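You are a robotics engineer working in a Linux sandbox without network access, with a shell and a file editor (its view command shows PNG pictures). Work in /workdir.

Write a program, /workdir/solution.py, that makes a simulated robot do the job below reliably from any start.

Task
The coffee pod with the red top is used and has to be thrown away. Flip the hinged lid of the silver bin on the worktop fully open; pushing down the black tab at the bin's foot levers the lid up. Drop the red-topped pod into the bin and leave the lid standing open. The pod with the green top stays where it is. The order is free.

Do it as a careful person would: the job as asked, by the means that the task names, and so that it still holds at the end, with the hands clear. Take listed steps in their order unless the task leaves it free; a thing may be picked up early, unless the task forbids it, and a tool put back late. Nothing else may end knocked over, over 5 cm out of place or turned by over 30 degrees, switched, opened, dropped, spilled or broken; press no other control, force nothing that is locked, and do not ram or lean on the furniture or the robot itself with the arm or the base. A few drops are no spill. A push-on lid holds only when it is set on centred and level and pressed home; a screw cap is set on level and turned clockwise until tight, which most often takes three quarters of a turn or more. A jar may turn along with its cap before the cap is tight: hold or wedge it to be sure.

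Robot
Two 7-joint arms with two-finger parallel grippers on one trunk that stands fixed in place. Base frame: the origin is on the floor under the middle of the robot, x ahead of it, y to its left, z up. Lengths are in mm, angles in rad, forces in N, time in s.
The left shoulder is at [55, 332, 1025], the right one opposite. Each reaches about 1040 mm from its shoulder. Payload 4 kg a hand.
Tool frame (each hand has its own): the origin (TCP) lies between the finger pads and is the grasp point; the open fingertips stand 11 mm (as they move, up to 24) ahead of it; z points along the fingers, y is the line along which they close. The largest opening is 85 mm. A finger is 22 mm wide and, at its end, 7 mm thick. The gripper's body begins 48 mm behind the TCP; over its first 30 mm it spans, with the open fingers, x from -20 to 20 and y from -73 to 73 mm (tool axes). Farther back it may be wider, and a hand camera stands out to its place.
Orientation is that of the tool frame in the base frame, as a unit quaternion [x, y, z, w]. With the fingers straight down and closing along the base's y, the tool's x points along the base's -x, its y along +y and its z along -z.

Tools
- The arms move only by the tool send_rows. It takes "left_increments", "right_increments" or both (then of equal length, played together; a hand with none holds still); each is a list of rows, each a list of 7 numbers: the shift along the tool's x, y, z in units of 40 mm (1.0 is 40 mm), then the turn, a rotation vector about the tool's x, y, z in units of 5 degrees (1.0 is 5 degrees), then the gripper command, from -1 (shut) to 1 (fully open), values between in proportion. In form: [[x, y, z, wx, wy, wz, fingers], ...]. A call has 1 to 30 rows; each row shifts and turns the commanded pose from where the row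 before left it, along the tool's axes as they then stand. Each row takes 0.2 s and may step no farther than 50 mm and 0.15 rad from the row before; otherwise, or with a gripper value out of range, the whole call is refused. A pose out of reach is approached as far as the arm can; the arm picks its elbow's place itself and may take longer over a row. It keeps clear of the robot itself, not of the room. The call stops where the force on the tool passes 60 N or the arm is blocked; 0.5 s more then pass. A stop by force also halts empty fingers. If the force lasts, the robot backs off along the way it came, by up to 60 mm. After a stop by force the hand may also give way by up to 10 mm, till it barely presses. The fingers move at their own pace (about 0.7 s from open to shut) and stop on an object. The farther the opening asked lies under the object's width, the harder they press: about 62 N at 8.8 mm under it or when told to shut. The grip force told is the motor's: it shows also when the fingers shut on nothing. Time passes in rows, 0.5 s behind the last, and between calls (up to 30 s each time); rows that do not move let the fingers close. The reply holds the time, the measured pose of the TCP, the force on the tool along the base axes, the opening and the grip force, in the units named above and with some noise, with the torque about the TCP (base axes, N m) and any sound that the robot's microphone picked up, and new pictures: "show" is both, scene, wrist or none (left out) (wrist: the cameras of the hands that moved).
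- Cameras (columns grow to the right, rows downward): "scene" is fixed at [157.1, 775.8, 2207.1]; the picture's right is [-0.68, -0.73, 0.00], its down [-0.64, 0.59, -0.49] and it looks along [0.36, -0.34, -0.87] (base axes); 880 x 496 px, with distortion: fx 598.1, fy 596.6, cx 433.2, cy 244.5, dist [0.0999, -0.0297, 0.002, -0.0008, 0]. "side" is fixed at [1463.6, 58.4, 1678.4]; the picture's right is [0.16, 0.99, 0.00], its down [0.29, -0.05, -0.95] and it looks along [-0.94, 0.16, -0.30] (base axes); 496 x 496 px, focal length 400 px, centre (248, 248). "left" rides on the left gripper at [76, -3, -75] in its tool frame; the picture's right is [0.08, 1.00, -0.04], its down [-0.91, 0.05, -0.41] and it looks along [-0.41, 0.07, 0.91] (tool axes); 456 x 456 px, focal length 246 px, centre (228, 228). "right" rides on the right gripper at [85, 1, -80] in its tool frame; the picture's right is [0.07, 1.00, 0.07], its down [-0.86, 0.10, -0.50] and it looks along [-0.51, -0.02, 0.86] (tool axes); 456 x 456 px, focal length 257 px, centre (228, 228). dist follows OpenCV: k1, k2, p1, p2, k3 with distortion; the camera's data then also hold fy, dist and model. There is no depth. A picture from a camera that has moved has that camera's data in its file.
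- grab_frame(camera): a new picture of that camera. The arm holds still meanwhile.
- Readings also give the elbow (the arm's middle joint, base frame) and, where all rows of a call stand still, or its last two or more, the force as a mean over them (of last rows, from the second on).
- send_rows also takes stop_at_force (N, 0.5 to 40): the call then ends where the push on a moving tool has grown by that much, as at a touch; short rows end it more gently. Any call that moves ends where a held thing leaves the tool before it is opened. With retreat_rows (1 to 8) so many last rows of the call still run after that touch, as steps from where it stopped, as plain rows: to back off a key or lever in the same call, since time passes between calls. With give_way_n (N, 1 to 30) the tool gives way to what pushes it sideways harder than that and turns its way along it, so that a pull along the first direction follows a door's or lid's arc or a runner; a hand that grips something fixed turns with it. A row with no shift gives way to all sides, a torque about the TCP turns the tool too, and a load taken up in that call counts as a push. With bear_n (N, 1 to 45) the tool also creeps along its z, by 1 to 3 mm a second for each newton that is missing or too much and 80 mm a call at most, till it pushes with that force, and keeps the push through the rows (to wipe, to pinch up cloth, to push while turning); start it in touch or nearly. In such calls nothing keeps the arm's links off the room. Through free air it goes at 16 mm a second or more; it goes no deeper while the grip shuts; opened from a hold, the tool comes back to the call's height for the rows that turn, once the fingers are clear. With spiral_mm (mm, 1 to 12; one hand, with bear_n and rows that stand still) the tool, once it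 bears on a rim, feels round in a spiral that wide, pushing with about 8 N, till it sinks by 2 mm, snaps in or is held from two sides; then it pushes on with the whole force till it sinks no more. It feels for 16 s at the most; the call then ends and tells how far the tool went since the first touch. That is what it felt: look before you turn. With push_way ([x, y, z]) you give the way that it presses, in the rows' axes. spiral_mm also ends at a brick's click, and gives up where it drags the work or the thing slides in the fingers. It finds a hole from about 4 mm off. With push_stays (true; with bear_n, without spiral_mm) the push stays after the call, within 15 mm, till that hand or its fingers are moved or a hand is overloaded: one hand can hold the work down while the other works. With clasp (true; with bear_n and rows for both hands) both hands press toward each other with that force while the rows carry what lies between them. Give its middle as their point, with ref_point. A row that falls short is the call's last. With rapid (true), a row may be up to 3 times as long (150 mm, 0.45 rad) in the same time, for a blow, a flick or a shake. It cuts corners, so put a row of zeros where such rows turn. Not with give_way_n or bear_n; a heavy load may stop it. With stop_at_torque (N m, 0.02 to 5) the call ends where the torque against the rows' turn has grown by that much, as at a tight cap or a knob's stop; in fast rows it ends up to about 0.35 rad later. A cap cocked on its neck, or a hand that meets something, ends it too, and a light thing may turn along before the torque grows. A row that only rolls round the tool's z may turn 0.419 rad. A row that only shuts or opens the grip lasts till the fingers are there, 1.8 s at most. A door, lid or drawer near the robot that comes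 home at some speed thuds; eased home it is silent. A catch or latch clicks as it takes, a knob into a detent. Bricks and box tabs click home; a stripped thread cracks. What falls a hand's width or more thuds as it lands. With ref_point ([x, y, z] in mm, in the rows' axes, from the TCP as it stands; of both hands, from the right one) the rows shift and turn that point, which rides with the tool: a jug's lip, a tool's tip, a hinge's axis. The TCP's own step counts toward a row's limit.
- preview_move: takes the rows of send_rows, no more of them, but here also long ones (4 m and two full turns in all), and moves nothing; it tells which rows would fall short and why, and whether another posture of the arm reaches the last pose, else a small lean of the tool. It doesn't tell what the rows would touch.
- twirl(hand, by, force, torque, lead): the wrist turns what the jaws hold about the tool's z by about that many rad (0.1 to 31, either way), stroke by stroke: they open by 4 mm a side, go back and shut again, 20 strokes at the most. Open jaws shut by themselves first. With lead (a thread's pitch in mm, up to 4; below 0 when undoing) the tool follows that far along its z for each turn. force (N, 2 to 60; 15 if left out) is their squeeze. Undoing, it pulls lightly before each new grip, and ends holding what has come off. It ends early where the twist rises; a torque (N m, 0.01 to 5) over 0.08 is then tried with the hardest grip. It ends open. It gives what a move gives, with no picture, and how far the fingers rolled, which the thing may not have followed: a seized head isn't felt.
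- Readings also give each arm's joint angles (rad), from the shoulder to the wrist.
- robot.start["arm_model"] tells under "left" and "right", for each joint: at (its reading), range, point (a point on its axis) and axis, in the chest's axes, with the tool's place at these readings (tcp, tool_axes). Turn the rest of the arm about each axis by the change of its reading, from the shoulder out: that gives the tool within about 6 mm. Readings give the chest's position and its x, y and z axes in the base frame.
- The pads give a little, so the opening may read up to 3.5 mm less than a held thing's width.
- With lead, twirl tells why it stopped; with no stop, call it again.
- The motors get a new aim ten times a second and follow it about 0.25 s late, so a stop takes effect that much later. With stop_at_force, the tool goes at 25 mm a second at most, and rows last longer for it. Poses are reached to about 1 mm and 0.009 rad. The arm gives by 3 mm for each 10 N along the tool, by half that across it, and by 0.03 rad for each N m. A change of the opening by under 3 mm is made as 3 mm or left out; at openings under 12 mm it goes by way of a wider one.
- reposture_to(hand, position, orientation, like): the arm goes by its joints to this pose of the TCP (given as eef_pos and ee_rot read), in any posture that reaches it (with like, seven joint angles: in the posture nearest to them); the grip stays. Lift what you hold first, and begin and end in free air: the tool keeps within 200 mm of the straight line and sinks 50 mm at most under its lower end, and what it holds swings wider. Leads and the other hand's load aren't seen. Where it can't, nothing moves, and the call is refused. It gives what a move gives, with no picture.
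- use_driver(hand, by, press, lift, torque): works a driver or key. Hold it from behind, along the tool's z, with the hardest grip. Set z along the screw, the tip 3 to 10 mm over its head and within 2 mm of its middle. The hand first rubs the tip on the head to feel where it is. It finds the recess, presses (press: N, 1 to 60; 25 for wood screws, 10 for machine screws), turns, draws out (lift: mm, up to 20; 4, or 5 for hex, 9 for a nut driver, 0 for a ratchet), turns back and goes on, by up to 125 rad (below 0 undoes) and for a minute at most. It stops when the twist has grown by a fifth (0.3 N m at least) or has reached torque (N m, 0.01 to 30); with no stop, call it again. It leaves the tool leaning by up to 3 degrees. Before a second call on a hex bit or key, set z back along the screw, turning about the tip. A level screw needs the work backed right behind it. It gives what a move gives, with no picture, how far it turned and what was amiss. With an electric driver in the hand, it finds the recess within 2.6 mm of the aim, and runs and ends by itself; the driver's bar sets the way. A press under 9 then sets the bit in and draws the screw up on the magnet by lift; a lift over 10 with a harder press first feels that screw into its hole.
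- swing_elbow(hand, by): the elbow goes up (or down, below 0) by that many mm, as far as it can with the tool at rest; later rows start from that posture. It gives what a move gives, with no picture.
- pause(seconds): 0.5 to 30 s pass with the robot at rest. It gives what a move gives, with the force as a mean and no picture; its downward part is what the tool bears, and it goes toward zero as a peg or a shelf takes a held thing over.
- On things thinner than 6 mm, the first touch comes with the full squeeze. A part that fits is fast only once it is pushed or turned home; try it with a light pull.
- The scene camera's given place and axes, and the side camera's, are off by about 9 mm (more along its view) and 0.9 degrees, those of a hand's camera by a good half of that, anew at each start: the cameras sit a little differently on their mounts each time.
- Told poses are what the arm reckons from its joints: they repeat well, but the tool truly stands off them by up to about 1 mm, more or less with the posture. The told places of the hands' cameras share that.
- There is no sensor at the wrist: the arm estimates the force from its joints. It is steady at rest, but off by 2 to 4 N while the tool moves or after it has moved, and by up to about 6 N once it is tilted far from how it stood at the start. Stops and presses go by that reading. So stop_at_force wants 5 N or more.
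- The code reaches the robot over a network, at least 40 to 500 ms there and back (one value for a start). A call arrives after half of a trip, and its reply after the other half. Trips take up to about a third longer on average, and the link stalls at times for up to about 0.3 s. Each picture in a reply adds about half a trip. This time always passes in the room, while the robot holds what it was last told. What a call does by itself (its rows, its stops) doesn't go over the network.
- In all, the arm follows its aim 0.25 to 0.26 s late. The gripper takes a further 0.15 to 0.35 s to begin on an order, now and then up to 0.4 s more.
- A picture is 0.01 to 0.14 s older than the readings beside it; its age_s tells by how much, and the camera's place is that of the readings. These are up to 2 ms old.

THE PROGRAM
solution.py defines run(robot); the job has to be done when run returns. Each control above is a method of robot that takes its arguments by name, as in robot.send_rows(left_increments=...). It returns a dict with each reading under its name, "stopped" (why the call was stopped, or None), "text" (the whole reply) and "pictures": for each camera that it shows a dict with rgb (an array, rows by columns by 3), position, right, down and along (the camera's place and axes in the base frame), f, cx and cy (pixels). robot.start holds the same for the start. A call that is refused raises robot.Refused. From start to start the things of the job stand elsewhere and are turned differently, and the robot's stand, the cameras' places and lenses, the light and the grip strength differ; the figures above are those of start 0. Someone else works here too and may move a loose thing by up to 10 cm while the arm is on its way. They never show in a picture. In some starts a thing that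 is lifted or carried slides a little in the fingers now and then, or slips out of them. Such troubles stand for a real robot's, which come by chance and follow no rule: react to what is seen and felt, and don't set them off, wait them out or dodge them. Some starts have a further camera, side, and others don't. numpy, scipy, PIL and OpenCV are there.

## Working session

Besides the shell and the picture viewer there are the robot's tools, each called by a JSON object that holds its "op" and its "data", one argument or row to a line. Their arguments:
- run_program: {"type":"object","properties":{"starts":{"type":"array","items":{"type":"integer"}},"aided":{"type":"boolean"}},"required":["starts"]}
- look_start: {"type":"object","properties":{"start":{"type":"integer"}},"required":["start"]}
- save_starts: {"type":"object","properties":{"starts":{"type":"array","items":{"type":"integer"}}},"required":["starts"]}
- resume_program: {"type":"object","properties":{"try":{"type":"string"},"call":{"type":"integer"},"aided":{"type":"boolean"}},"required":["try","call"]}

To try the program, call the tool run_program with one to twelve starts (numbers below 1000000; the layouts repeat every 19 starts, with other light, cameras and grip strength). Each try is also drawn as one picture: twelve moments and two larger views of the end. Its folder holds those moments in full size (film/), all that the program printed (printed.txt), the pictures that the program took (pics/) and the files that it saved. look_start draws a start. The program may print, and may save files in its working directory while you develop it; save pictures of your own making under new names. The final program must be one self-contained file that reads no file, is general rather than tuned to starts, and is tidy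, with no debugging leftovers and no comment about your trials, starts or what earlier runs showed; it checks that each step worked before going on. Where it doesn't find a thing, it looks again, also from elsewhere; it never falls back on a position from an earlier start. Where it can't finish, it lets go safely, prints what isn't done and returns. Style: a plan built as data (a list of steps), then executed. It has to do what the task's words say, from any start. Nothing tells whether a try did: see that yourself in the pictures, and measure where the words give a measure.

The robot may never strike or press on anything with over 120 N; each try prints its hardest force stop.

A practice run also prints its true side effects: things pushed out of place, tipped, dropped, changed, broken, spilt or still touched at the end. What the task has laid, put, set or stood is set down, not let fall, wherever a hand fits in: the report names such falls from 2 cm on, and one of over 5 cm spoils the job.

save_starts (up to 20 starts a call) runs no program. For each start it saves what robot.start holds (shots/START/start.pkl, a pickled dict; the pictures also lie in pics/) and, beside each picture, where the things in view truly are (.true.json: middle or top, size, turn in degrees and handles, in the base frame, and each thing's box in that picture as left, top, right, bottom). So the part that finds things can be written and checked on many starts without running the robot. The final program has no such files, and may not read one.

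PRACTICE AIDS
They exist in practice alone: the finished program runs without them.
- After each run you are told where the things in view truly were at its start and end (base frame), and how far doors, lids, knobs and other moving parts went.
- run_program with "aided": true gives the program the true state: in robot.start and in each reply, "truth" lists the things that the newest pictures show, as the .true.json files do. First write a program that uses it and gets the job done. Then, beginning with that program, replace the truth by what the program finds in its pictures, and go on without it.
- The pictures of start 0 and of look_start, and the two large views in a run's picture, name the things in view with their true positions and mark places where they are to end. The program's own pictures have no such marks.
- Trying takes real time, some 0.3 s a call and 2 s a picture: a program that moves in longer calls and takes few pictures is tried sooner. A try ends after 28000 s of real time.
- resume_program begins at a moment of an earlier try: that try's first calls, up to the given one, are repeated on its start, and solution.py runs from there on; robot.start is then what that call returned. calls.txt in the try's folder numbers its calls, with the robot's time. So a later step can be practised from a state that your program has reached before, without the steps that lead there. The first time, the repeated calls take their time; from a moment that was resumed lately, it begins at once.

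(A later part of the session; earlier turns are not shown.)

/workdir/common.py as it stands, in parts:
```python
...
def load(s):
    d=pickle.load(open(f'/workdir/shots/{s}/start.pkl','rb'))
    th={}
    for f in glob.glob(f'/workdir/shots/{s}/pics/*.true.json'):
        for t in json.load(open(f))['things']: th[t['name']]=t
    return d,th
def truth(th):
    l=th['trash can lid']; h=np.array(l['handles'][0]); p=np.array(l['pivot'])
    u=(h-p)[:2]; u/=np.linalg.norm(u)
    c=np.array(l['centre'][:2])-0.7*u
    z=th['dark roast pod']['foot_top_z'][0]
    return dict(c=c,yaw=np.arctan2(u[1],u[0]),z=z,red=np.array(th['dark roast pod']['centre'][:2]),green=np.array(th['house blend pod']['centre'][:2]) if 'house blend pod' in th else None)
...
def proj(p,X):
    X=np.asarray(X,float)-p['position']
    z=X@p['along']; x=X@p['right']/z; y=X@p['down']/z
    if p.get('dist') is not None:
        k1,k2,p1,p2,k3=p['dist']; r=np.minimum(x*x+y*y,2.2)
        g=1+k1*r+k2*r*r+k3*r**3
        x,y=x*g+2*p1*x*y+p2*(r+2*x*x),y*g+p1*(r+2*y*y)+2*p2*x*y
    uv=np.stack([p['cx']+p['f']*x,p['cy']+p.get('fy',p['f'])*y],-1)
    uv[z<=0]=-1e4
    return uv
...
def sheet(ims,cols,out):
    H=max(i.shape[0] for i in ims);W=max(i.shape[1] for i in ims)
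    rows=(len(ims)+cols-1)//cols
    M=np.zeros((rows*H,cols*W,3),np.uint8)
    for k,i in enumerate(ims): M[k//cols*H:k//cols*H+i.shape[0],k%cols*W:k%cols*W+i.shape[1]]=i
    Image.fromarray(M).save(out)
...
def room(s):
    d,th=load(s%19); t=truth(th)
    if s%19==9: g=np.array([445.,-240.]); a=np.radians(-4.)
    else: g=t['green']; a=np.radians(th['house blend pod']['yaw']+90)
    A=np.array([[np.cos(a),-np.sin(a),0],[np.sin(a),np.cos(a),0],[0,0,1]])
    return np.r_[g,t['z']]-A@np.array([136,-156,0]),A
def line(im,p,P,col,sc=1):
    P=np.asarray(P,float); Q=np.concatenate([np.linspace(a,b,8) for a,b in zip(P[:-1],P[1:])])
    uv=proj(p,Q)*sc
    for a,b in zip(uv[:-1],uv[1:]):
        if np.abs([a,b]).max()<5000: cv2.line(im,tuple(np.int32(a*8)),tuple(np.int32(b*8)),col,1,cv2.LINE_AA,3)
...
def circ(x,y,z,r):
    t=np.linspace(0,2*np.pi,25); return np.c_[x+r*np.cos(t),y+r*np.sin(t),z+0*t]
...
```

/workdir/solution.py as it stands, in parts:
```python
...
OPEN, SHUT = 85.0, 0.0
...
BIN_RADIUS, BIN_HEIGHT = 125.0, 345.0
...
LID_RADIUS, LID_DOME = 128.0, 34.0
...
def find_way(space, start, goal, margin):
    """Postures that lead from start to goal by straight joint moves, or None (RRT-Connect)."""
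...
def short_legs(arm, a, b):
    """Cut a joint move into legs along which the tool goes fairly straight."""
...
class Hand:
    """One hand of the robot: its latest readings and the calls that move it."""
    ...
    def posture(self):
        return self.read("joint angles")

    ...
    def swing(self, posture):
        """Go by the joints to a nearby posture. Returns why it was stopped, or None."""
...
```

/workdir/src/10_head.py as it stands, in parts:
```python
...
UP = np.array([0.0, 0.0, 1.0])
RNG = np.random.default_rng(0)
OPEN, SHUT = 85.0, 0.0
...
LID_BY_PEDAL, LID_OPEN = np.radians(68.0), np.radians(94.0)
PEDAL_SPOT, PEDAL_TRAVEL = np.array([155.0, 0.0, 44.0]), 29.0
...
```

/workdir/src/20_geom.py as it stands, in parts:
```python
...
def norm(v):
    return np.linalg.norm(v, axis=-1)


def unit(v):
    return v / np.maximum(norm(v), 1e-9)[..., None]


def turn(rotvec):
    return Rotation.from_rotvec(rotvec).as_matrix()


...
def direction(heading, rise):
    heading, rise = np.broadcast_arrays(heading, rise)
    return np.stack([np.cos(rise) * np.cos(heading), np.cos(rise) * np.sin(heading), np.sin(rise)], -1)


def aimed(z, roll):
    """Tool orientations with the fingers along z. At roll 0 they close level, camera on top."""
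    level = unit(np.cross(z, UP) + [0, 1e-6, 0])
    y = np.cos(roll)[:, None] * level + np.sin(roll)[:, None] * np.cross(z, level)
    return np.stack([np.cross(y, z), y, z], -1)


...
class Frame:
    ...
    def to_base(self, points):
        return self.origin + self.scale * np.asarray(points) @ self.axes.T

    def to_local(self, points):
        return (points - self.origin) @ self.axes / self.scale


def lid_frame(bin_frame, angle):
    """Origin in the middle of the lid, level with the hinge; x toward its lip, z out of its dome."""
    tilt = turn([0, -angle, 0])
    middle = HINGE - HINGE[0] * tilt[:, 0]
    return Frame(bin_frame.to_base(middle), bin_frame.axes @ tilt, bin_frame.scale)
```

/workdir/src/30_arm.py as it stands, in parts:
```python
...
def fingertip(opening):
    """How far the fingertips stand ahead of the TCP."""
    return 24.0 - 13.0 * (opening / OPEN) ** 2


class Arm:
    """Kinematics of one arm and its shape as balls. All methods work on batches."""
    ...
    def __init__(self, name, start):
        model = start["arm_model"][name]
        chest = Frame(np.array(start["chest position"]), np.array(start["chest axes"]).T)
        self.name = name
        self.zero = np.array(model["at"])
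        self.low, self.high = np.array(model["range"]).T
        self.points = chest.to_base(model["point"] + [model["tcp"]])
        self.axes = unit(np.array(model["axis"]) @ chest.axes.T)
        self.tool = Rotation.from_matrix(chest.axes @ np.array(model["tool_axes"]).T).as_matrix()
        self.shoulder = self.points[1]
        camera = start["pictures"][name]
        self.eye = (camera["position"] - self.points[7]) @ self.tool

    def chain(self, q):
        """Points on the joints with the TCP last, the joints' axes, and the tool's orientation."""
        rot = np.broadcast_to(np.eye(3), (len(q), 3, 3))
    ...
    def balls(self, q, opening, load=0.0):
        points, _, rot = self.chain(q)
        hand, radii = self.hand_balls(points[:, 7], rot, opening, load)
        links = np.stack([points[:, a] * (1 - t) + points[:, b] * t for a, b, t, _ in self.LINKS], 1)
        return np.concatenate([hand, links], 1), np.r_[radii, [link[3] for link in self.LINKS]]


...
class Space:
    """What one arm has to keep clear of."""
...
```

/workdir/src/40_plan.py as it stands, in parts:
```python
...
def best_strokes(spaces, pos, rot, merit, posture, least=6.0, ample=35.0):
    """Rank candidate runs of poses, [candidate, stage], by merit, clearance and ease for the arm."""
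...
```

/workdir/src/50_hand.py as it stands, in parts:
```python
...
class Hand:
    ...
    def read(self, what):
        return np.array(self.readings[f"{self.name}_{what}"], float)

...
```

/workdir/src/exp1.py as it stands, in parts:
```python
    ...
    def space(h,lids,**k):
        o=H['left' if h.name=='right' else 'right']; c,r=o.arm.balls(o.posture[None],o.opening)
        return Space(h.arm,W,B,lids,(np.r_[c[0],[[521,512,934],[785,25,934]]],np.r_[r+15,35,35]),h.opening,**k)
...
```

View /workdir/v/a.png

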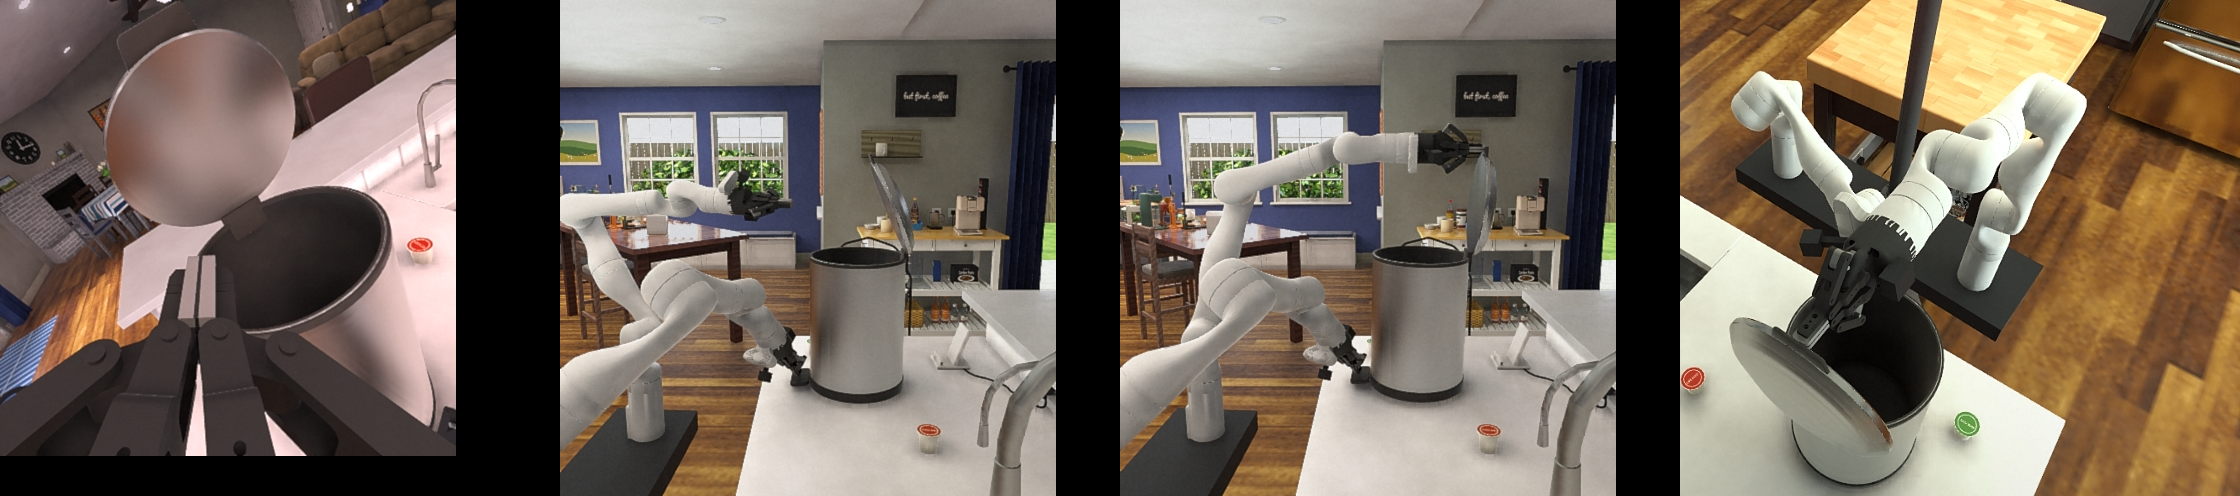

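```bash
cd /workdir; cat > src/45_strokes.py <<'E'
def leading_point(rot, way):
    """From the TCP to the part of the shut fingertips that touches first when they move that way."""
    sideways = np.clip(np.einsum("nij,ni->nj", rot[..., :2], np.broadcast_to(way, rot.shape[:2])) * 8, -1, 1)
    return np.einsum("nij,nj->ni", rot[..., :2], sideways * [11, 7]) + fingertip(SHUT) * rot[..., 2]


def pedal_strokes(space, posture, count=5000):
    """Shut fingers over the pedal, then with the pedal down."""
    z = direction(RNG.uniform(-np.pi, np.pi, count), -RNG.uniform(0.3, 1.4, count))
    rot = aimed(z, RNG.uniform(-np.pi, np.pi, count))
    aside = RNG.uniform(-22, 22, count)
    touch = space.bin.to_base(PEDAL_SPOT + np.outer(aside, [0, 1, 0])) - leading_point(rot, -UP)
    pos = np.stack([touch + 35 * UP, touch - PEDAL_TRAVEL * UP], 1)
    over = replace(space, opening=SHUT)
    down = replace(over, touching=True, lid_angles=tuple(np.linspace(0, LID_OPEN, 7)))
    merit = -15 * z[:, 2] - 0.2 * np.abs(aside)
    return best_strokes([over, down], pos, np.stack([rot, rot], 1), merit, posture)


def lid_strokes(space, posture, first, count=12000):
    """Shut fingers before the underside of the raised lid, on with it to its stop, and back off."""
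    reach, bearing = 108 * np.sqrt(RNG.random(count)), RNG.uniform(-2.0, 2.0, count)
    spot = np.c_[reach * np.cos(bearing), reach * np.sin(bearing), np.full(count, -4.3)]
    slant = RNG.uniform(0.05, 1.5, count)
    grip = aimed(direction(RNG.uniform(-np.pi, np.pi, count), slant), RNG.uniform(-np.pi, np.pi, count))
    lag = RNG.random(count) * np.minimum(slant / 0.8, 1)
    free = replace(space, opening=SHUT)
    stages = [(first, 32), (first, 0), ((first + LID_OPEN) / 2, 0), (LID_OPEN, 0), (LID_OPEN, 40)]
    spaces, pos, rot = [], [], []
    for angle, standoff in stages:
        lid = lid_frame(space.bin, angle)
        rot.append(lid.axes @ turn(np.outer(lag, [0, angle - LID_OPEN, 0])) @ grip)
        pos.append(lid.to_base(spot - standoff * UP) - leading_point(rot[-1], lid.axes[:, 2]))
        spaces.append(replace(free, lid_angles=(angle,), touching=not standoff))
    merit = 0.25 * spot[:, 0] + 15 * np.minimum(slant, 0.9)
    return best_strokes(spaces, np.stack(pos, 1), np.stack(rot, 1), merit, posture)


E
cat > feas.py <<'E'
import sys,time,subprocess
from common import *
exec(''.join(open(f).read() for f in sorted(glob.glob('src/[1-5]*.py'))))
def setup(s,rand=None):
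    d,th=load(s); t=truth(th); O,A=room(s); W=Frame(O,A)
    B=Frame(np.r_[t['c'],t['z']],turn([0,0,t['yaw']])); red=np.r_[t['red'],t['z']+22]
    arms={n:Arm(n,d) for n in('left','right')}; Q={n:np.array(d[n+'_joint angles']) for n in arms}
    return d,W,B,red,W.to_base([136,-156,22]),arms,Q
for s in map(int,sys.argv[1:]):
    d,W,B,red,green,arms,Q=setup(s); out=[];t0=time.time()
    for n in arms:
        sp=Space(arms[n],W,B,(0,),(np.array([red,green]),np.array([35,35])))
        a=pedal_strokes(sp,Q[n]); b=lid_strokes(sp,Q[n],LID_BY_PEDAL)
        out.append((n,'pedal',round(a[0].score) if a else None,'lid',round(b[0].score) if b else None))
    print(s,out,round(time.time()-t0,1))
E
OMP_NUM_THREADS=1 python3 feas.py $(seq 0 18)
```

```text
0 [('left', 'pedal', 43, 'lid', 81), ('right', 'pedal', None, 'lid', None)] 1.0
1 [('left', 'pedal', 47, 'lid', 88), ('right', 'pedal', 45, 'lid', 76)] 2.1
2 [('left', 'pedal', 43, 'lid', 89), ('right', 'pedal', 36, 'lid', 27)] 1.8
3 [('left', 'pedal', 37, 'lid', 71), ('right', 'pedal', None, 'lid', 39)] 1.2
4 [('left', 'pedal', 39, 'lid', 83), ('right', 'pedal', 31, 'lid', 65)] 1.8
5 [('left', 'pedal', 35, 'lid', 70), ('right', 'pedal', 30, 'lid', 66)] 1.6
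6 [('left', 'pedal', 47, 'lid', 86), ('right', 'pedal', 45, 'lid', 66)] 1.9
7 [('left', 'pedal', None, 'lid', 45), ('right', 'pedal', None, 'lid', None)] 0.4
8 [('left', 'pedal', 47, 'lid', 88), ('right', 'pedal', 45, 'lid', 81)] 2.2
9 [('left', 'pedal', 44, 'lid', None), ('right', 'pedal', 44, 'lid', 90)] 1.7
10 [('left', 'pedal', 27, 'lid', 49), ('right', 'pedal', 32, 'lid', 69)] 1.6
11 [('left', 'pedal', None, 'lid', None), ('right', 'pedal', 32, 'lid', 71)] 0.9
12 [('left', 'pedal', 47, 'lid', 86), ('right', 'pedal', 35, 'lid', 67)] 1.9
13 [('left', 'pedal', 48, 'lid', 88), ('right', 'pedal', 39, 'lid', 57)] 2.1
14 [('left', 'pedal', 42, 'lid', 81), ('right', 'pedal', 39, 'lid', 74)] 1.8
15 [('left', 'pedal', 46, 'lid', 86), ('right', 'pedal', 44, 'lid', 83)] 2.0
16 [('left', 'pedal', 47, 'lid', 89), ('right', 'pedal', 44, 'lid', 31)] 2.1
17 [('left', 'pedal', 50, 'lid', 90), ('right', 'pedal', 44, 'lid', 65)] 2.2
18 [('left', 'pedal', 46, 'lid', 85), ('right', 'pedal', 46, 'lid', 85)] 2.3
```

```bash
cd /workdir; cat > ov.py <<'E'
from common import *
t=np.linspace(0,np.pi,13)
a,b,r=292,160,165
L=[[[720,0,0],[0,0,0],[0,-500,0]],circ(a,b,105,150),np.r_[[[a+r,b,-300]],np.c_[a+r*np.cos(t),b+0*t,135+r*np.sin(t)],[[a-r,b,-300]]]]
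ims=[]
for s,c in [(7,'side'),(26,'side'),(11,'side'),(6,'scene'),(22,'scene'),(4,'scene'),(5,'left'),(3,'left'),(11,'scene'),(12,'scene')]:
    d,th=load(s); O,A=room(s); p=d['pictures'][c]; sc={'side':2.2,'scene':1.4,'left':.8}[c]; im=cv2.resize(p['rgb'],None,fx=sc,fy=sc)
    for l in L: line(im,p,np.array(l)@A.T+O,(255,0,255),sc)
    u,v=proj(p,O+A@[a,b,130])*sc; u=int(np.clip(u,180,im.shape[1]-180)); v=int(np.clip(v,180,im.shape[0]-180))
    ims.append(im[v-180:v+180,u-180:u+180])
sheet(ims,5,'v/a.png')
E
python3 ov.py
```

```text
(no output)
```

View /workdir/v/a.png

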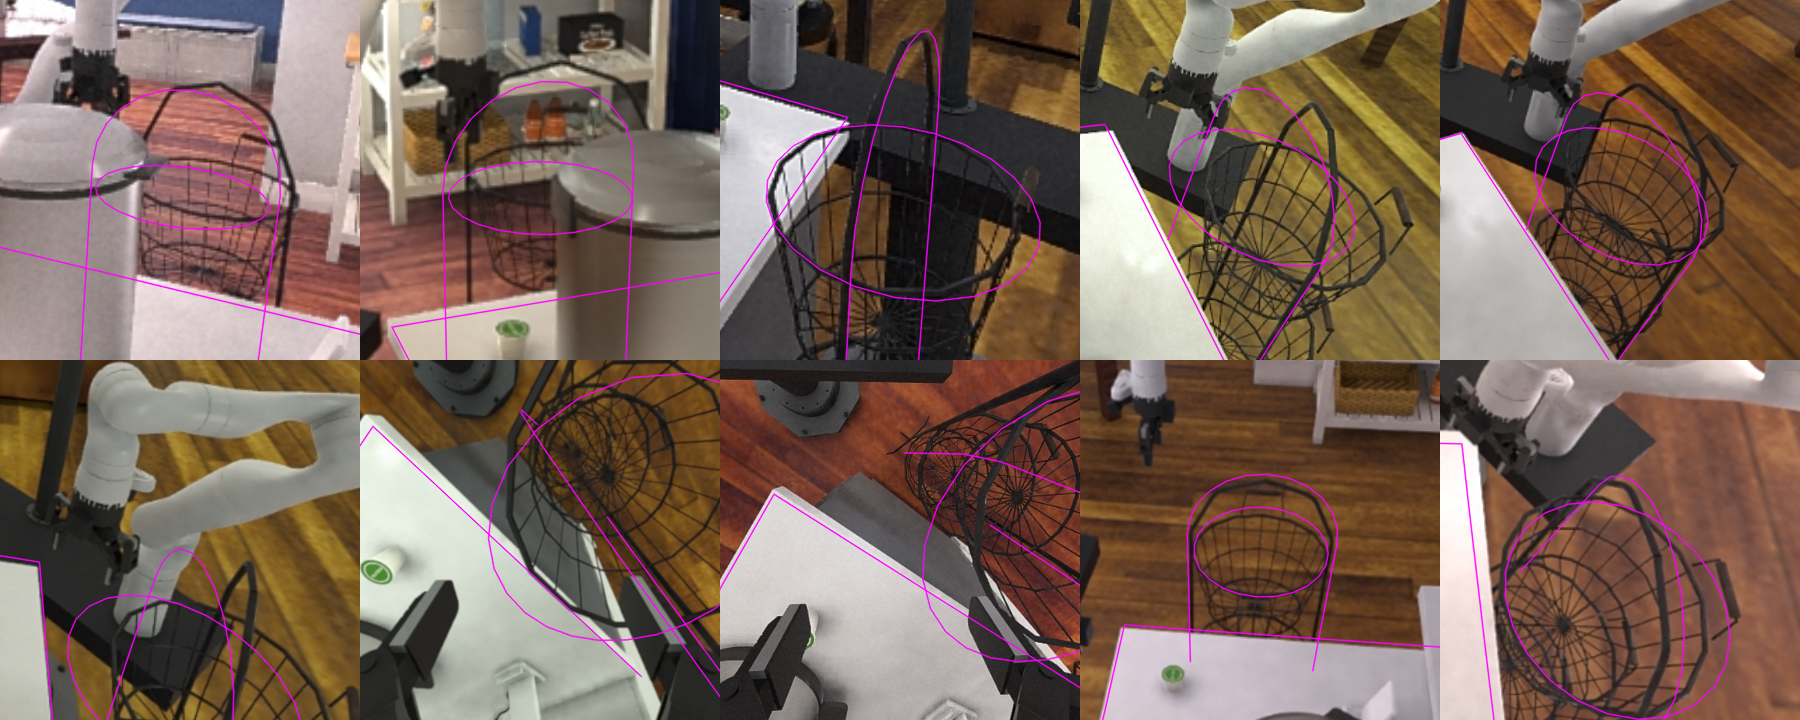

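```bash
cd /workdir; python3 - <<'E'
s=open('src/30_arm.py').read()
s=s.replace("""@ self.tool

    def chain""","""@ self.tool
        self.gaze = unit(camera["along"] - 0.18 * camera["down"]) @ self.tool

    def chain""")
open('src/30_arm.py','w').write(s)
E
cat >> src/45_strokes.py <<'E'
def view_strokes(space, posture, target, side, distance, count=5000):
    """Poses from which the hand's camera sees the target, best from that side and that far."""
    arm = space.arm
    back = unit(unit(side) + RNG.normal(0, 1, (count, 3)) * RNG.uniform(0.1, 0.7, (count, 1)))
    far = distance * RNG.uniform(0.85, 1.7, count)
    rot = aimed(-back, RNG.uniform(-np.pi, np.pi, count)) @ aimed(arm.gaze[None], np.zeros(1))[0].T
    eye = target + back * far[:, None]
    merit = 80 * (back @ unit(side) - 1) - 50 * np.abs(far / distance - 1)
    seen = ~hidden_by_bin(space.bin, space.lid_angles[-1], eye, target)
    return best_strokes([space], (eye - rot @ arm.eye)[seen, None], rot[seen, None], merit[seen], posture, 20, 50)


E
cat >> src/20_geom.py <<'E'
def hidden_by_bin(bin_frame, lid_angle, eyes, points):
    """Whether the bin's wall or lid lies between the eyes and the points."""
    eyes, points = np.broadcast_arrays(eyes, points)
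    start, way = bin_frame.to_local(eyes), (points - eyes) @ bin_frame.axes / bin_frame.scale
    a, b = (way[..., :2] ** 2).sum(-1) + 1e-9, (way[..., :2] * start[..., :2]).sum(-1)
    square = b * b - a * ((start[..., :2] ** 2).sum(-1) - (BIN_RADIUS - 2) ** 2)
    hidden = np.zeros(a.shape, bool)
    for sign in (-1, 1):
        t = (sign * np.sqrt(np.maximum(square, 0)) - b) / a
        hidden |= (square > 0) & (t > 0) & (t < 1) & (start[..., 2] + t * way[..., 2] < BIN_HEIGHT)
    lid = lid_frame(bin_frame, lid_angle)
    start, end = lid.to_local(eyes), lid.to_local(points)
    for height, radius in ((0, LID_RADIUS), (12, LID_RADIUS - 6), (26, 75)):
        t = (height - start[..., 2]) / (end[..., 2] - start[..., 2] + 1e-9)
        hidden |= (t > 0) & (t < 1) & (norm((start + t[..., None] * (end - start))[..., :2]) < radius)
    return hidden


E
cat > src/exp2.py <<'E'
import pickle,time
def run(robot):
    rd=dict(robot.start); H={n:Hand(n,robot,rd) for n in('left','right')}
    th={t['name']:t for t in rd['truth']}
    l=th['trash can lid']; u=unit((np.array(l['handles'][0])-l['pivot'])*[1,1,0]); z0=th['dark roast pod']['foot_top_z'][0]
    B=Frame(np.r_[l['centre'][:2],z0]-.7*u,turn([0,0,np.arctan2(u[1],u[0])]))
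    g=th['house blend pod']; A=turn([0,0,np.radians(g['yaw']+90)])
    W=Frame(np.r_[g['centre'][:2],z0]-A@[136,-156,0],A); red=np.array(th['dark roast pod']['centre'])
    def space(h,lids,**k):
        o=H['left' if h.name=='right' else 'right']; c,r=o.arm.balls(o.posture[None],o.opening)
        return Space(h.arm,W,B,lids,(np.r_[c[0],[red,g['centre']]],np.r_[r+15,35,35]),h.opening,**k)
    def go(h,sp,goal):
        way=find_way(sp,h.posture,goal,35)
        if way is None: print('no way'); return False
        for a,b in zip(way,way[1:]):
            for q in short_legs(h.arm,a,b):
                r=h.swing(q); e=np.abs(h.posture-q).max()
                if r or e>.06: print('swing',r,e.round(2),q.round(2))
                if r: return False
        return True
    out=[]
    for h in H.values():
        home=h.posture
        for k,(tg,sd,ds) in enumerate([(B.to_base(PEDAL_SPOT),u+UP,260),(B.to_base(PEDAL_SPOT),u+2*UP,170),(B.to_base(PEDAL_SPOT),u+.5*UP+B.axes[:,1]*(1 if h.name=='right' else -1),220),(B.to_base([140,0,358]),u+UP,250),(B.to_base([140,0,358]),u+B.axes[:,1]*(1 if h.name=='right' else -1),250),(red+21*UP,UP,260),(red+21*UP,unit(h.arm.shoulder-red)+.6*UP,170)]):
            h.grip([OPEN,SHUT][k%2])
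            sp=space(h,(0,)); st=view_strokes(sp,h.posture,tg,sd,ds)
            if st and go(h,sp,st[0].postures[0]):
                r=robot.grab_frame(camera=h.name); out.append((h.name,dict(rd),r))
        go(h,space(h,(0,)),home)
    print(len(out),out[0][2].keys())
    pickle.dump((robot.start,out),open('views.pkl','wb'))
E
cat src/[1-5]*.py src/exp2.py > solution.py
```

```text
(no output)
```

{"op": "run_program", "data": {
  "starts": [18,14,37],
  "aided": true
}}

```text
start 18: the program ran to its end; ended at 125 s after 51 calls; force stops 0; side effects: none; picture: runs/009_start18/film.png
truly, at the start (base frame, mm): trash can lid middle [663.0, 31.0, 1285.0], turned to -0.0 degrees (shut 0.0, open 94.0); dark roast pod middle [583.0, -185.0, 943.0], turned 174.0 degrees; house blend pod middle [581.0, 398.0, 943.0], turned -97.0 degrees; trash can pedal middle [552.0, -68.0, 960.0], turned to -0.0 degrees (shut 0.0, open 6.0); trash can middle [664.0, 32.0, 1094.0], turned -48.0 degrees
truly, at the end (base frame, mm): trash can lid middle [663.0, 31.0, 1285.0], turned to -0.0 degrees (shut 0.0, open 94.0); dark roast pod middle [583.0, -185.0, 943.0], turned 174.0 degrees; house blend pod middle [581.0, 398.0, 943.0], turned -97.0 degrees; trash can pedal middle [552.0, -68.0, 960.0], turned to -0.0 degrees (shut 0.0, open 6.0); trash can middle [664.0, 32.0, 1094.0], turned -48.0 degrees
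truly, parts that move: trash can lid turns from 0 (shut) to 94 (open) degrees: -0 at the start, -0 to -0 on the way, -0 at the end; trash can pedal turns from 0 (shut) to 6 (open) degrees: -0 at the start, -0 to -0 on the way, -0 at the end; peninsula top drawer slides from 0 (shut) to 410 (open) mm: 0 at the start, 0 to 0 on the way, 0 at the end; filter tap lever turns from 0 (shut) to 60 (open) degrees: 0 at the start, 0 to 0 on the way, 0 at the end
no way
swing it found no way there; nothing moved 1.05 [ 0.44  0.06 -0.75  1.74  1.81  1.34 -0.25]
swing None 0.06 [ 0.67  0.79 -0.9   0.73  0.94  1.55 -0.74]
swing None 0.11 [ 1.18  0.02  0.14  1.83  1.09  0.9  -1.1 ]
swing None 0.08 [ 1.36 -0.13  0.39  1.78  0.95  1.11 -0.21]
swing None 0.08 [ 1.54 -0.28  0.65  1.72  0.82  1.32  0.67]
12 dict_keys(['stopped', 'text', 'taken', 'truth', 'pictures'])

start 14: the program ran to its end; ended at 144 s after 61 calls; force stops 0; side effects: none; picture: runs/009_start14/film.png
truly, at the start (base frame, mm): trash can lid middle [739.0, -33.0, 1278.0], turned to -0.0 degrees (shut 0.0, open 94.0); dark roast pod middle [411.0, -178.0, 937.0], turned 152.0 degrees; house blend pod middle [534.0, 253.0, 937.0], turned -97.0 degrees; trash can pedal middle [688.0, 107.0, 954.0], turned to -0.0 degrees (shut 0.0, open 6.0)
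truly, at the end (base frame, mm): trash can lid middle [739.0, -33.0, 1278.0], turned to -0.0 degrees (shut 0.0, open 94.0); dark roast pod middle [411.0, -178.0, 937.0], turned 152.0 degrees; house blend pod middle [534.0, 253.0, 937.0], turned -97.0 degrees; trash can pedal middle [688.0, 107.0, 954.0], turned to -0.0 degrees (shut 0.0, open 6.0)
truly, parts that move: trash can lid turns from 0 (shut) to 94 (open) degrees: -0 at the start, -0 to -0 on the way, -0 at the end; trash can pedal turns from 0 (shut) to 6 (open) degrees: -0 at the start, -0 to -0 on the way, -0 at the end; peninsula top drawer slides from 0 (shut) to 410 (open) mm: 0 at the start, 0 to 0 on the way, 0 at the end
swing None 0.08 [ 2.21 -0.47  2.21  1.9  -0.9   0.59  0.8 ]
swing None 0.08 [ 2.7  -0.82  2.46  0.94 -0.28  1.4  -0.53]
swing None 0.14 [ 0.97 -0.02  0.07  1.71  0.63  1.15  2.06]
14 dict_keys(['stopped', 'text', 'taken', 'truth', 'pictures'])

start 37: the program ran to its end; ended at 150 s after 76 calls; force stops 0; side effects: none; picture: runs/009_start37/film.png
truly, at the start (base frame, mm): trash can lid middle [663.0, 31.0, 1285.0], turned to -0.0 degrees (shut 0.0, open 94.0); dark roast pod middle [583.0, -185.0, 943.0], turned 174.0 degrees; house blend pod middle [581.0, 398.0, 943.0], turned -97.0 degrees; trash can pedal middle [552.0, -68.0, 960.0], turned to -0.0 degrees (shut 0.0, open 6.0); trash can middle [664.0, 32.0, 1094.0], turned -48.0 degrees
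truly, at the end (base frame, mm): trash can lid middle [663.0, 31.0, 1285.0], turned to -0.0 degrees (shut 0.0, open 94.0); dark roast pod middle [583.0, -185.0, 943.0], turned 174.0 degrees; trash can pedal middle [552.0, -68.0, 960.0], turned to -0.0 degrees (shut 0.0, open 6.0); trash can middle [664.0, 32.0, 1094.0], turned -48.0 degrees; side plate middle [579.0, -373.0, 717.0], turned -70.0 degrees; filter tap lever middle [894.0, -423.0, 1004.0], turned to 0.0 degrees (shut 0.0, open 60.0)
truly, parts that move: trash can lid turns from 0 (shut) to 94 (open) degrees: -0 at the start, -0 to -0 on the way, -0 at the end; trash can pedal turns from 0 (shut) to 6 (open) degrees: -0 at the start, -0 to -0 on the way, -0 at the end; peninsula top drawer slides from 0 (shut) to 410 (open) mm: 0 at the start, 0 to 0 on the way, 0 at the end; filter tap lever turns from 0 (shut) to 60 (open) degrees: 0 at the start, 0 to 0 on the way, 0 at the end
swing None 0.06 [1.1  0.58 0.23 0.94 0.29 1.51 1.32]
no way
swing None 0.12 [ 0.27  0.04 -1.1   2.39  1.13  1.17  2.07]
14 dict_keys(['stopped', 'text', 'taken', 'truth', 'pictures'])
```

```bash
cd /workdir; python3 - <<'E'
from common import *
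st,out=pickle.load(open('runs/009_start37/views.pkl','rb'))
sheet([r['pictures'][n]['rgb'] for n,rd,r in out[4:14]],5,'v/a.png')
E
```

```text
(no output)
```

View /workdir/v/a.png

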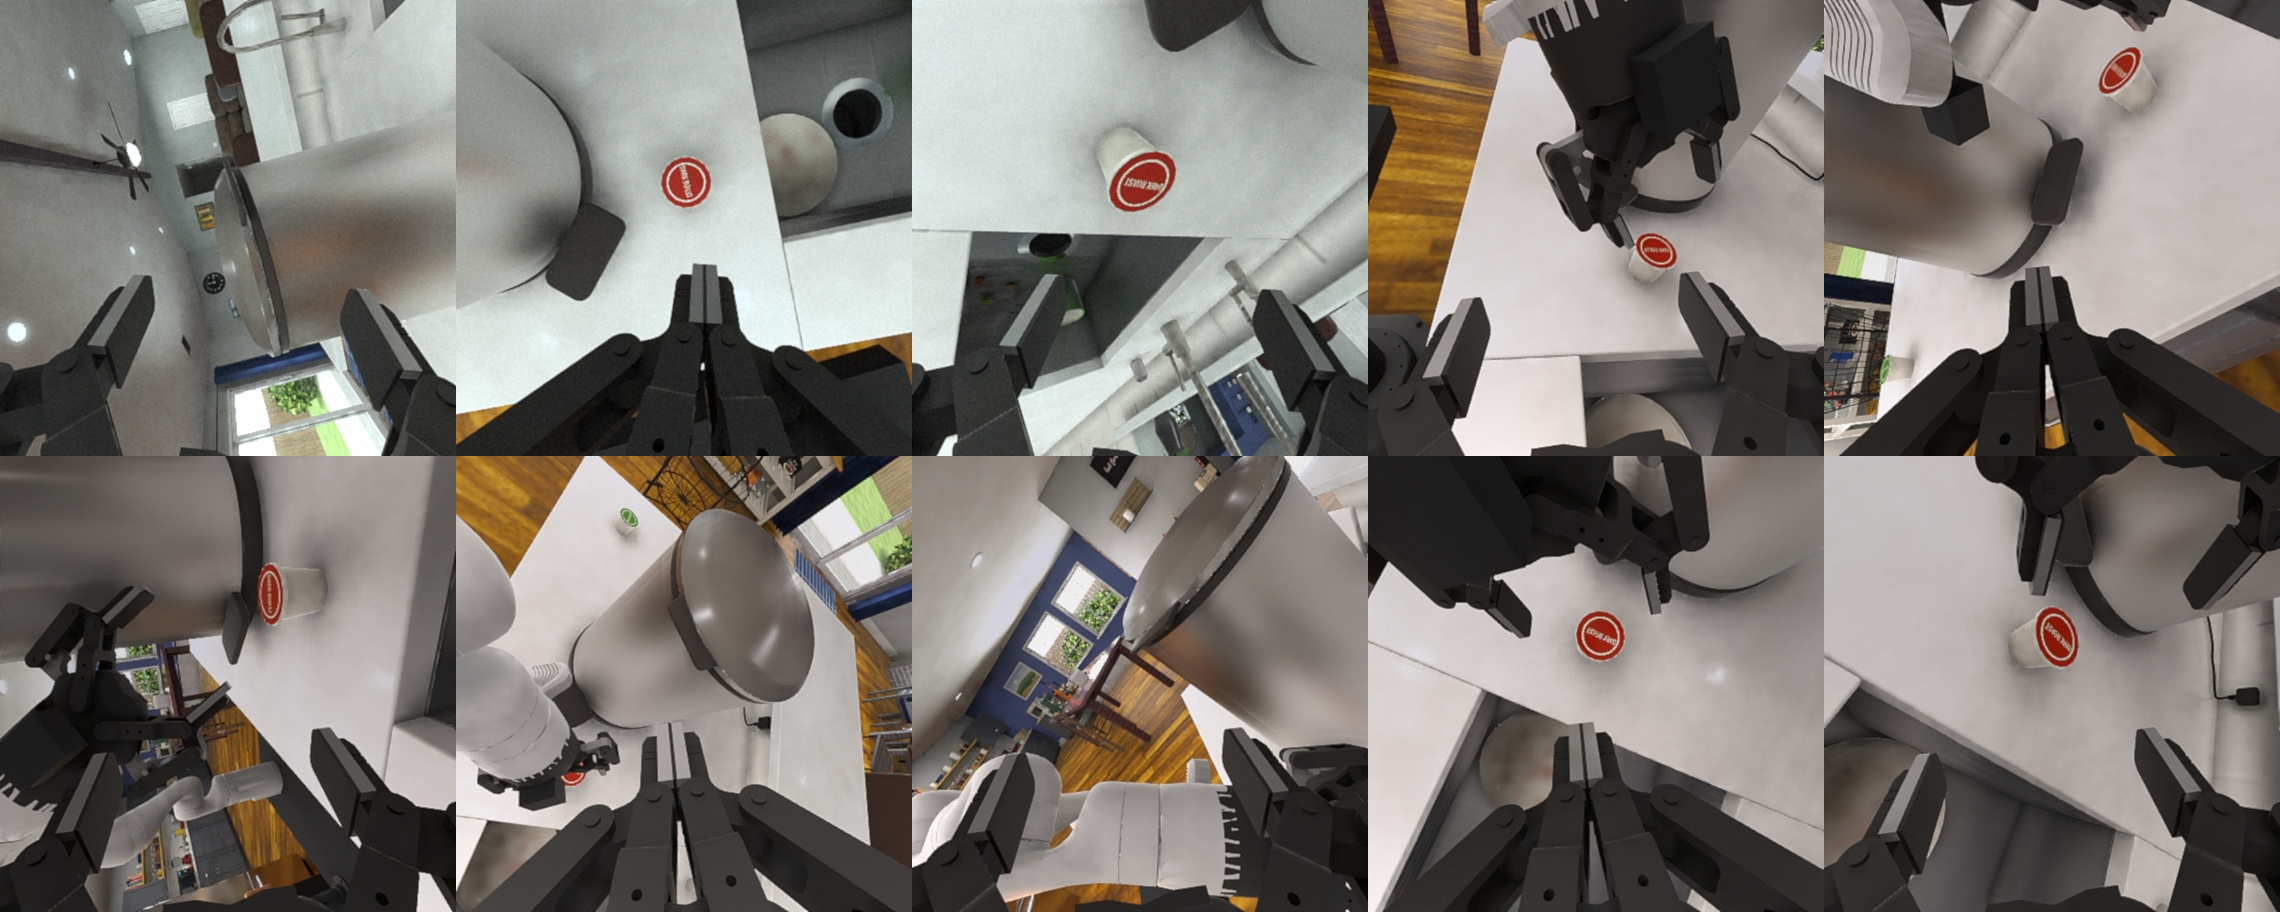

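```bash
cd /workdir; cat > src/60_view.py <<'E'
# ---------------------------------------------------------------------------------- pictures

def sample(image, pixels):
    """Values of an image between its pixels; zero outside it."""
    flat = np.clip(pixels.reshape(-1, 2), -9, 9000).astype(np.float32)
    grid = np.pad(flat, ((0, 1024 - len(flat) % 1024), (0, 0))).reshape(-1, 1024, 2)
    values = cv2.remap(image, grid, None, cv2.INTER_LINEAR).reshape(-1, *image.shape[2:])
    return values[:len(flat)].reshape(pixels.shape[:-1] + image.shape[2:])


def blur(image, sigma):
    return cv2.GaussianBlur(image, (0, 0), sigma)


def slope(image, sigma):
    """The gradient, scaled so that a sharp step shows about its own height."""
    smooth = blur(image, sigma) * (0.33 * np.hypot(sigma, 1)).astype(np.float32)
    return np.dstack([cv2.Sobel(smooth, -1, 1, 0), cv2.Sobel(smooth, -1, 0, 1)])


class View:
    """A picture, its camera, and where the robot's own arms are in the way."""

    def __init__(self, name, picture, arms):
        self.name = name
        self.rgb = picture["rgb"].astype(np.float32) / 255
        self.grey = self.rgb.mean(2)
        self.told = Frame(np.array(picture["position"], float),
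                          np.array([picture["right"], picture["down"], picture["along"]], float).T)
        self.frame = self.told
        self.focal = np.array([picture["f"], picture.get("fy", picture["f"])])
        self.centre = np.array([picture["cx"], picture["cy"]]) - 0.5
        self.lens = np.array(picture.get("dist", np.zeros(5)), float)
        self.free_depth = np.full(self.grey.shape, 1e4, np.float32)
        self.free_depth[[0, 1, -2, -1]] = self.free_depth[:, [0, 1, -2, -1]] = 0
        self.mask_out(*arms)

    def mask_out(self, centres, radii):
        coarse = np.stack(np.meshgrid(*(np.arange(1.5, n, 4) for n in self.grey.shape[::-1])), -1)
        offsets = centres - self.frame.origin
        radii = radii + 0.012 * norm(offsets)
        offsets, radii = offsets[norm(offsets) > radii + 5], radii[norm(offsets) > radii + 5]
        along = self.rays(coarse) @ offsets.T
        depth = np.where((along > 0) & (norm(offsets) ** 2 - along ** 2 < radii ** 2), along - radii, 1e4).min(-1)
        depth = cv2.resize(depth.astype(np.float32), self.grey.shape[::-1], interpolation=cv2.INTER_NEAREST)
        self.free_depth = np.minimum(self.free_depth, depth)

    def correct(self, error):
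        """Allow for the camera sitting off its told place by a shift and a turn in its own axes."""
        self.frame = Frame(self.told.to_base(error[:3]), self.told.axes @ turn(error[3:]))

    def project(self, points):
        local = self.frame.to_local(points)
        x, y = (local[..., i] / np.maximum(local[..., 2], 1) for i in (0, 1))
        k1, k2, p1, p2, k3 = self.lens
        r = np.minimum(x * x + y * y, 2.0)
        gain = 1 + r * (k1 + r * (k2 + r * k3)) + 2 * (p1 * np.clip(y, -2, 2) + p2 * np.clip(x, -2, 2))
        return np.stack([x * gain + p2 * r, y * gain + p1 * r], -1) * self.focal + self.centre

    def rays(self, pixels):
        flat = ((pixels - self.centre) / self.focal).reshape(-1, 1, 2)
        flat = cv2.undistortPoints(flat, np.eye(3), self.lens).reshape(pixels.shape)
        return unit(flat @ self.frame.axes[:, :2].T + self.frame.axes[:, 2])

    def shows(self, points):
        """Whether the points are in the picture and not behind an arm."""
        return sample(self.free_depth, np.round(self.project(points))) > norm(points - self.frame.origin)

    def pixels_per_mm(self, point):
        return self.focal[0] / max(self.frame.to_local(point)[2], 50)

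    def outline(self, frame, solid, spacing=4.0):
        """Points round the outline of a convex solid, in its own frame, and their outward normals."""
        pixels = self.project(frame.to_base(solid))
        if np.abs(pixels).max() > 3000:
            return np.zeros((0, 3)), np.zeros((0, 2))
        hull = cv2.convexHull(pixels.astype(np.float32), returnPoints=False)[:, 0]
        hull = np.r_[hull, hull[0]]
        sides = np.diff(pixels[hull], axis=0)
        run = np.r_[0, np.cumsum(norm(sides))]
        at = np.arange(spacing / 2, run[-1], spacing)
        points = np.stack([np.interp(at, run, solid[hull, i]) for i in range(3)], -1)
        return points, unit(sides[np.searchsorted(run, at) - 1, ::-1] * [1, -1])


def edge_offsets(image, pixels, normals, signs, reach):
    """How far along each normal the best edge lies, and its contrast. Sign 1 means darker inside."""
    steps = np.arange(-reach - 1, reach + 1.01, 0.5)
    profile = sample(image, pixels[:, None] + steps[:, None] * normals[:, None])
    rise = profile[:, 4:] - profile[:, :-4]
    rise = np.where(signs[:, None] == 0, np.abs(rise), rise * signs[:, None])
    steps, rows = steps[2:-2], np.arange(len(rise))
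    peak = np.argmax(rise * (1 - 0.5 * (steps / reach) ** 2), 1).clip(1, len(steps) - 2)
    before, top, after = (rise[rows, peak + k] for k in (-1, 0, 1))
    shift = 0.25 * (after - before) / np.maximum(2 * top - before - after, 1e-4)
    return steps[peak] + shift.clip(-0.5, 0.5), np.where(np.abs(shift) < 1, top, 0)


def ring(radius, z):
    return direction(np.linspace(0, 2 * np.pi, 72, endpoint=False), 0.0) * radius + z * UP


def tab(inner, outer, half_width, corner, low, high, rise=0.0):
    """A plate with rounded corners that sticks out along x."""
    rim = ring(corner, 0)[1::2]
    rim[:, 0] += np.where(rim[:, 0] > 0, outer - corner, inner + corner)
    rim[:, 1] += np.sign(rim[:, 1]) * (half_width - corner)
    rim[:, 2] = rise * (rim[:, 0] - (inner + outer) / 2)
    return np.r_[rim + low * UP, rim + high * UP]


E
cat > calib.py <<'E'
from common import *
from scipy.optimize import least_squares
exec(''.join(open(f).read() for f in sorted(glob.glob('src/[1-6]*.py'))))
P0=dict(Rb=125,zb=0.5,Rt=122,zt=22,pi=128,po=172,pw=40,pc=8,pl=35,ph=43,pr=0.1,lo=148,lw=40,ll=349,lh=354,Ru=123,zu=334,Rp=22.5,zp=43)
keys=list(P0)
def parts(p):
    return [('bin',ring(p['Rb'],p['zb']),1),('bin',ring(p['Rt'],p['zt']),-1),('bin',tab(p['pi'],p['po'],p['pw'],p['pc'],p['pl'],p['ph'],p['pr']),1),('lip',tab(110,p['lo'],p['lw'],8,p['ll'],p['lh']),1),('bin',ring(p['Ru'],p['zu']),1),('pod',ring(p['Rp'],p['zp']),1)]
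data=[]
for k,s in enumerate([18,14,37]):
    st,out=pickle.load(open(f'runs/009_start{s}/views.pkl','rb')); t=truth(load(s)[1]); arms={n:Arm(n,st) for n in('left','right')}
    for n,rd,r in out:
        b=[arms[a].balls(np.array(rd[a+'_joint angles'])[None],min(85,rd[a+'_width'])) for a in arms]
        data.append((k,t,View(n,r['pictures'][n],(np.concatenate([x[0][0] for x in b]),np.concatenate([x[1] for x in b])))))
nS=len(keys); x=np.r_[list(P0.values()),np.zeros(3*18)]
sig=np.r_[[5]*nS,np.tile(np.r_[.4,.4,.4,.004,.4,.4,np.tile([4,4,5,.007,.007,.007],2)],3)]; sig[keys.index('pr')]=.2; x0=x.copy()
def frames(x,k,t,v):
    e=x[nS+18*k:nS+18*k+18]; v.correct(e[6:12] if v.name=='left' else e[12:])
    B=Frame(np.r_[t['c']+e[:2],t['z']+e[2]],turn([0,0,t['yaw']+e[3]]))
    return dict(bin=B,lip=B,pod=Frame(np.r_[t['red']+e[4:6],t['z']+e[2]],np.eye(3)))
for reach in [10,6,3,2,2]:
    obs=[]; p=dict(zip(keys,x)); ims=[]
    for k,t,v in data:
        F=frames(x,k,t,v); g=blur(v.grey,.7); im=cv2.resize((v.rgb*255).astype(np.uint8),None,fx=2,fy=2)
        for i,(fn,sol,sg) in enumerate(parts(p)):
            pts,nr=v.outline(F[fn],sol)
            if not len(pts): continue
            X=F[fn].to_base(pts); Xo=F[fn].to_base(pts*[1.02,1.02,1]); ok=v.shows(X)&~hidden_by_bin(F['bin'],0,v.frame.origin,Xo)
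            if fn=='lip': ok&=norm(pts[:,:2])>133
            if i==4 and v.frame.origin[2]<t['z']+400: continue
            if i<2: ok&=~((pts[:,0]>0)&(np.abs(pts[:,1])<60))
            if ok.sum()<3: continue
            px=v.project(X[ok]); d,c=edge_offsets(g,px,nr[ok],np.full(ok.sum(),sg),reach); good=c>.06
            if good.sum()>2: obs.append((k,t,v,i,(px+d[:,None]*nr[ok])[good],nr[ok][good]))
            for q,gd in zip(px,good): cv2.circle(im,tuple(np.int32(q*2+1)),1,(0,255,0) if gd else (255,0,255),-1)
        ims.append(im)
    def res(x):
        ps=parts(dict(zip(keys,x))); R=[(x-x0)/sig]
        for k,t,v,i,tg,nr in obs:
            px=v.project(frames(x,k,t,v)[ps[i][0]].to_base(ps[i][1]))
            r=(px@nr.T).max(0)-(tg*nr).sum(1); R.append(np.sign(r)*np.sqrt(np.log1p((r/.7)**2))*.7)
        return np.concatenate(R)
    so=least_squares(res,x,x_scale=sig,max_nfev=8); x=so.x; print(reach,np.sqrt(np.mean(so.fun**2)).round(3),len(so.fun))
print({k:round(float(a),2) for k,a in zip(keys,x)})
np.set_printoptions(suppress=True,linewidth=150); print((x[nS:].reshape(9,6)*[1,1,1,57.3,1,1]*np.tile([[1,1,1,1,1,1],[1,1,1,1,57.3,57.3],[1,1,1,1,57.3,57.3]],(3,1))).round(2))
sheet([ims[i][100:620,200:720] for i in (0,1,3,13)],4,'v/a.png')
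E
OMP_NUM_THREADS=1 python3 calib.py
```

```text
10 0.687 4509
6 0.498 4690
3 0.435 4600
2 0.403 4478
2 0.399 4487
{'Rb': 124.48, 'zb': 2.97, 'Rt': 122.29, 'zt': 27.57, 'pi': 126.07, 'po': 174.46, 'pw': 46.82, 'pc': 11.28, 'pl': 36.98, 'ph': 43.08, 'pr': -0.02, 'lo': 139.6, 'lw': 35.62, 'll': 346.58, 'lh': 356.29, 'Ru': 123.52, 'zu': 338.2, 'Rp': 23.33, 'zp': 44.14}
[[  0.31   0.99  -0.29   0.17   0.26   1.03]
 [  3.32  -2.6    6.17  -0.25   0.08  -0.77]
 [  0.28   1.44 -11.04   0.09   0.24   0.08]
 [ -0.7   -0.14   0.24   0.04  -0.83   0.3 ]
 [ -3.52   5.68  -4.43  -0.1   -0.14  -0.35]
 [  1.44  -0.83  -7.34   0.32   0.57   0.12]
 [  0.52  -0.02   0.14   0.21   0.27  -0.21]
 [ -1.47  -0.39   5.34   0.11   0.04  -0.1 ]
 [ -2.64  -2.04 -12.78  -0.5   -0.42   0.09]]
```

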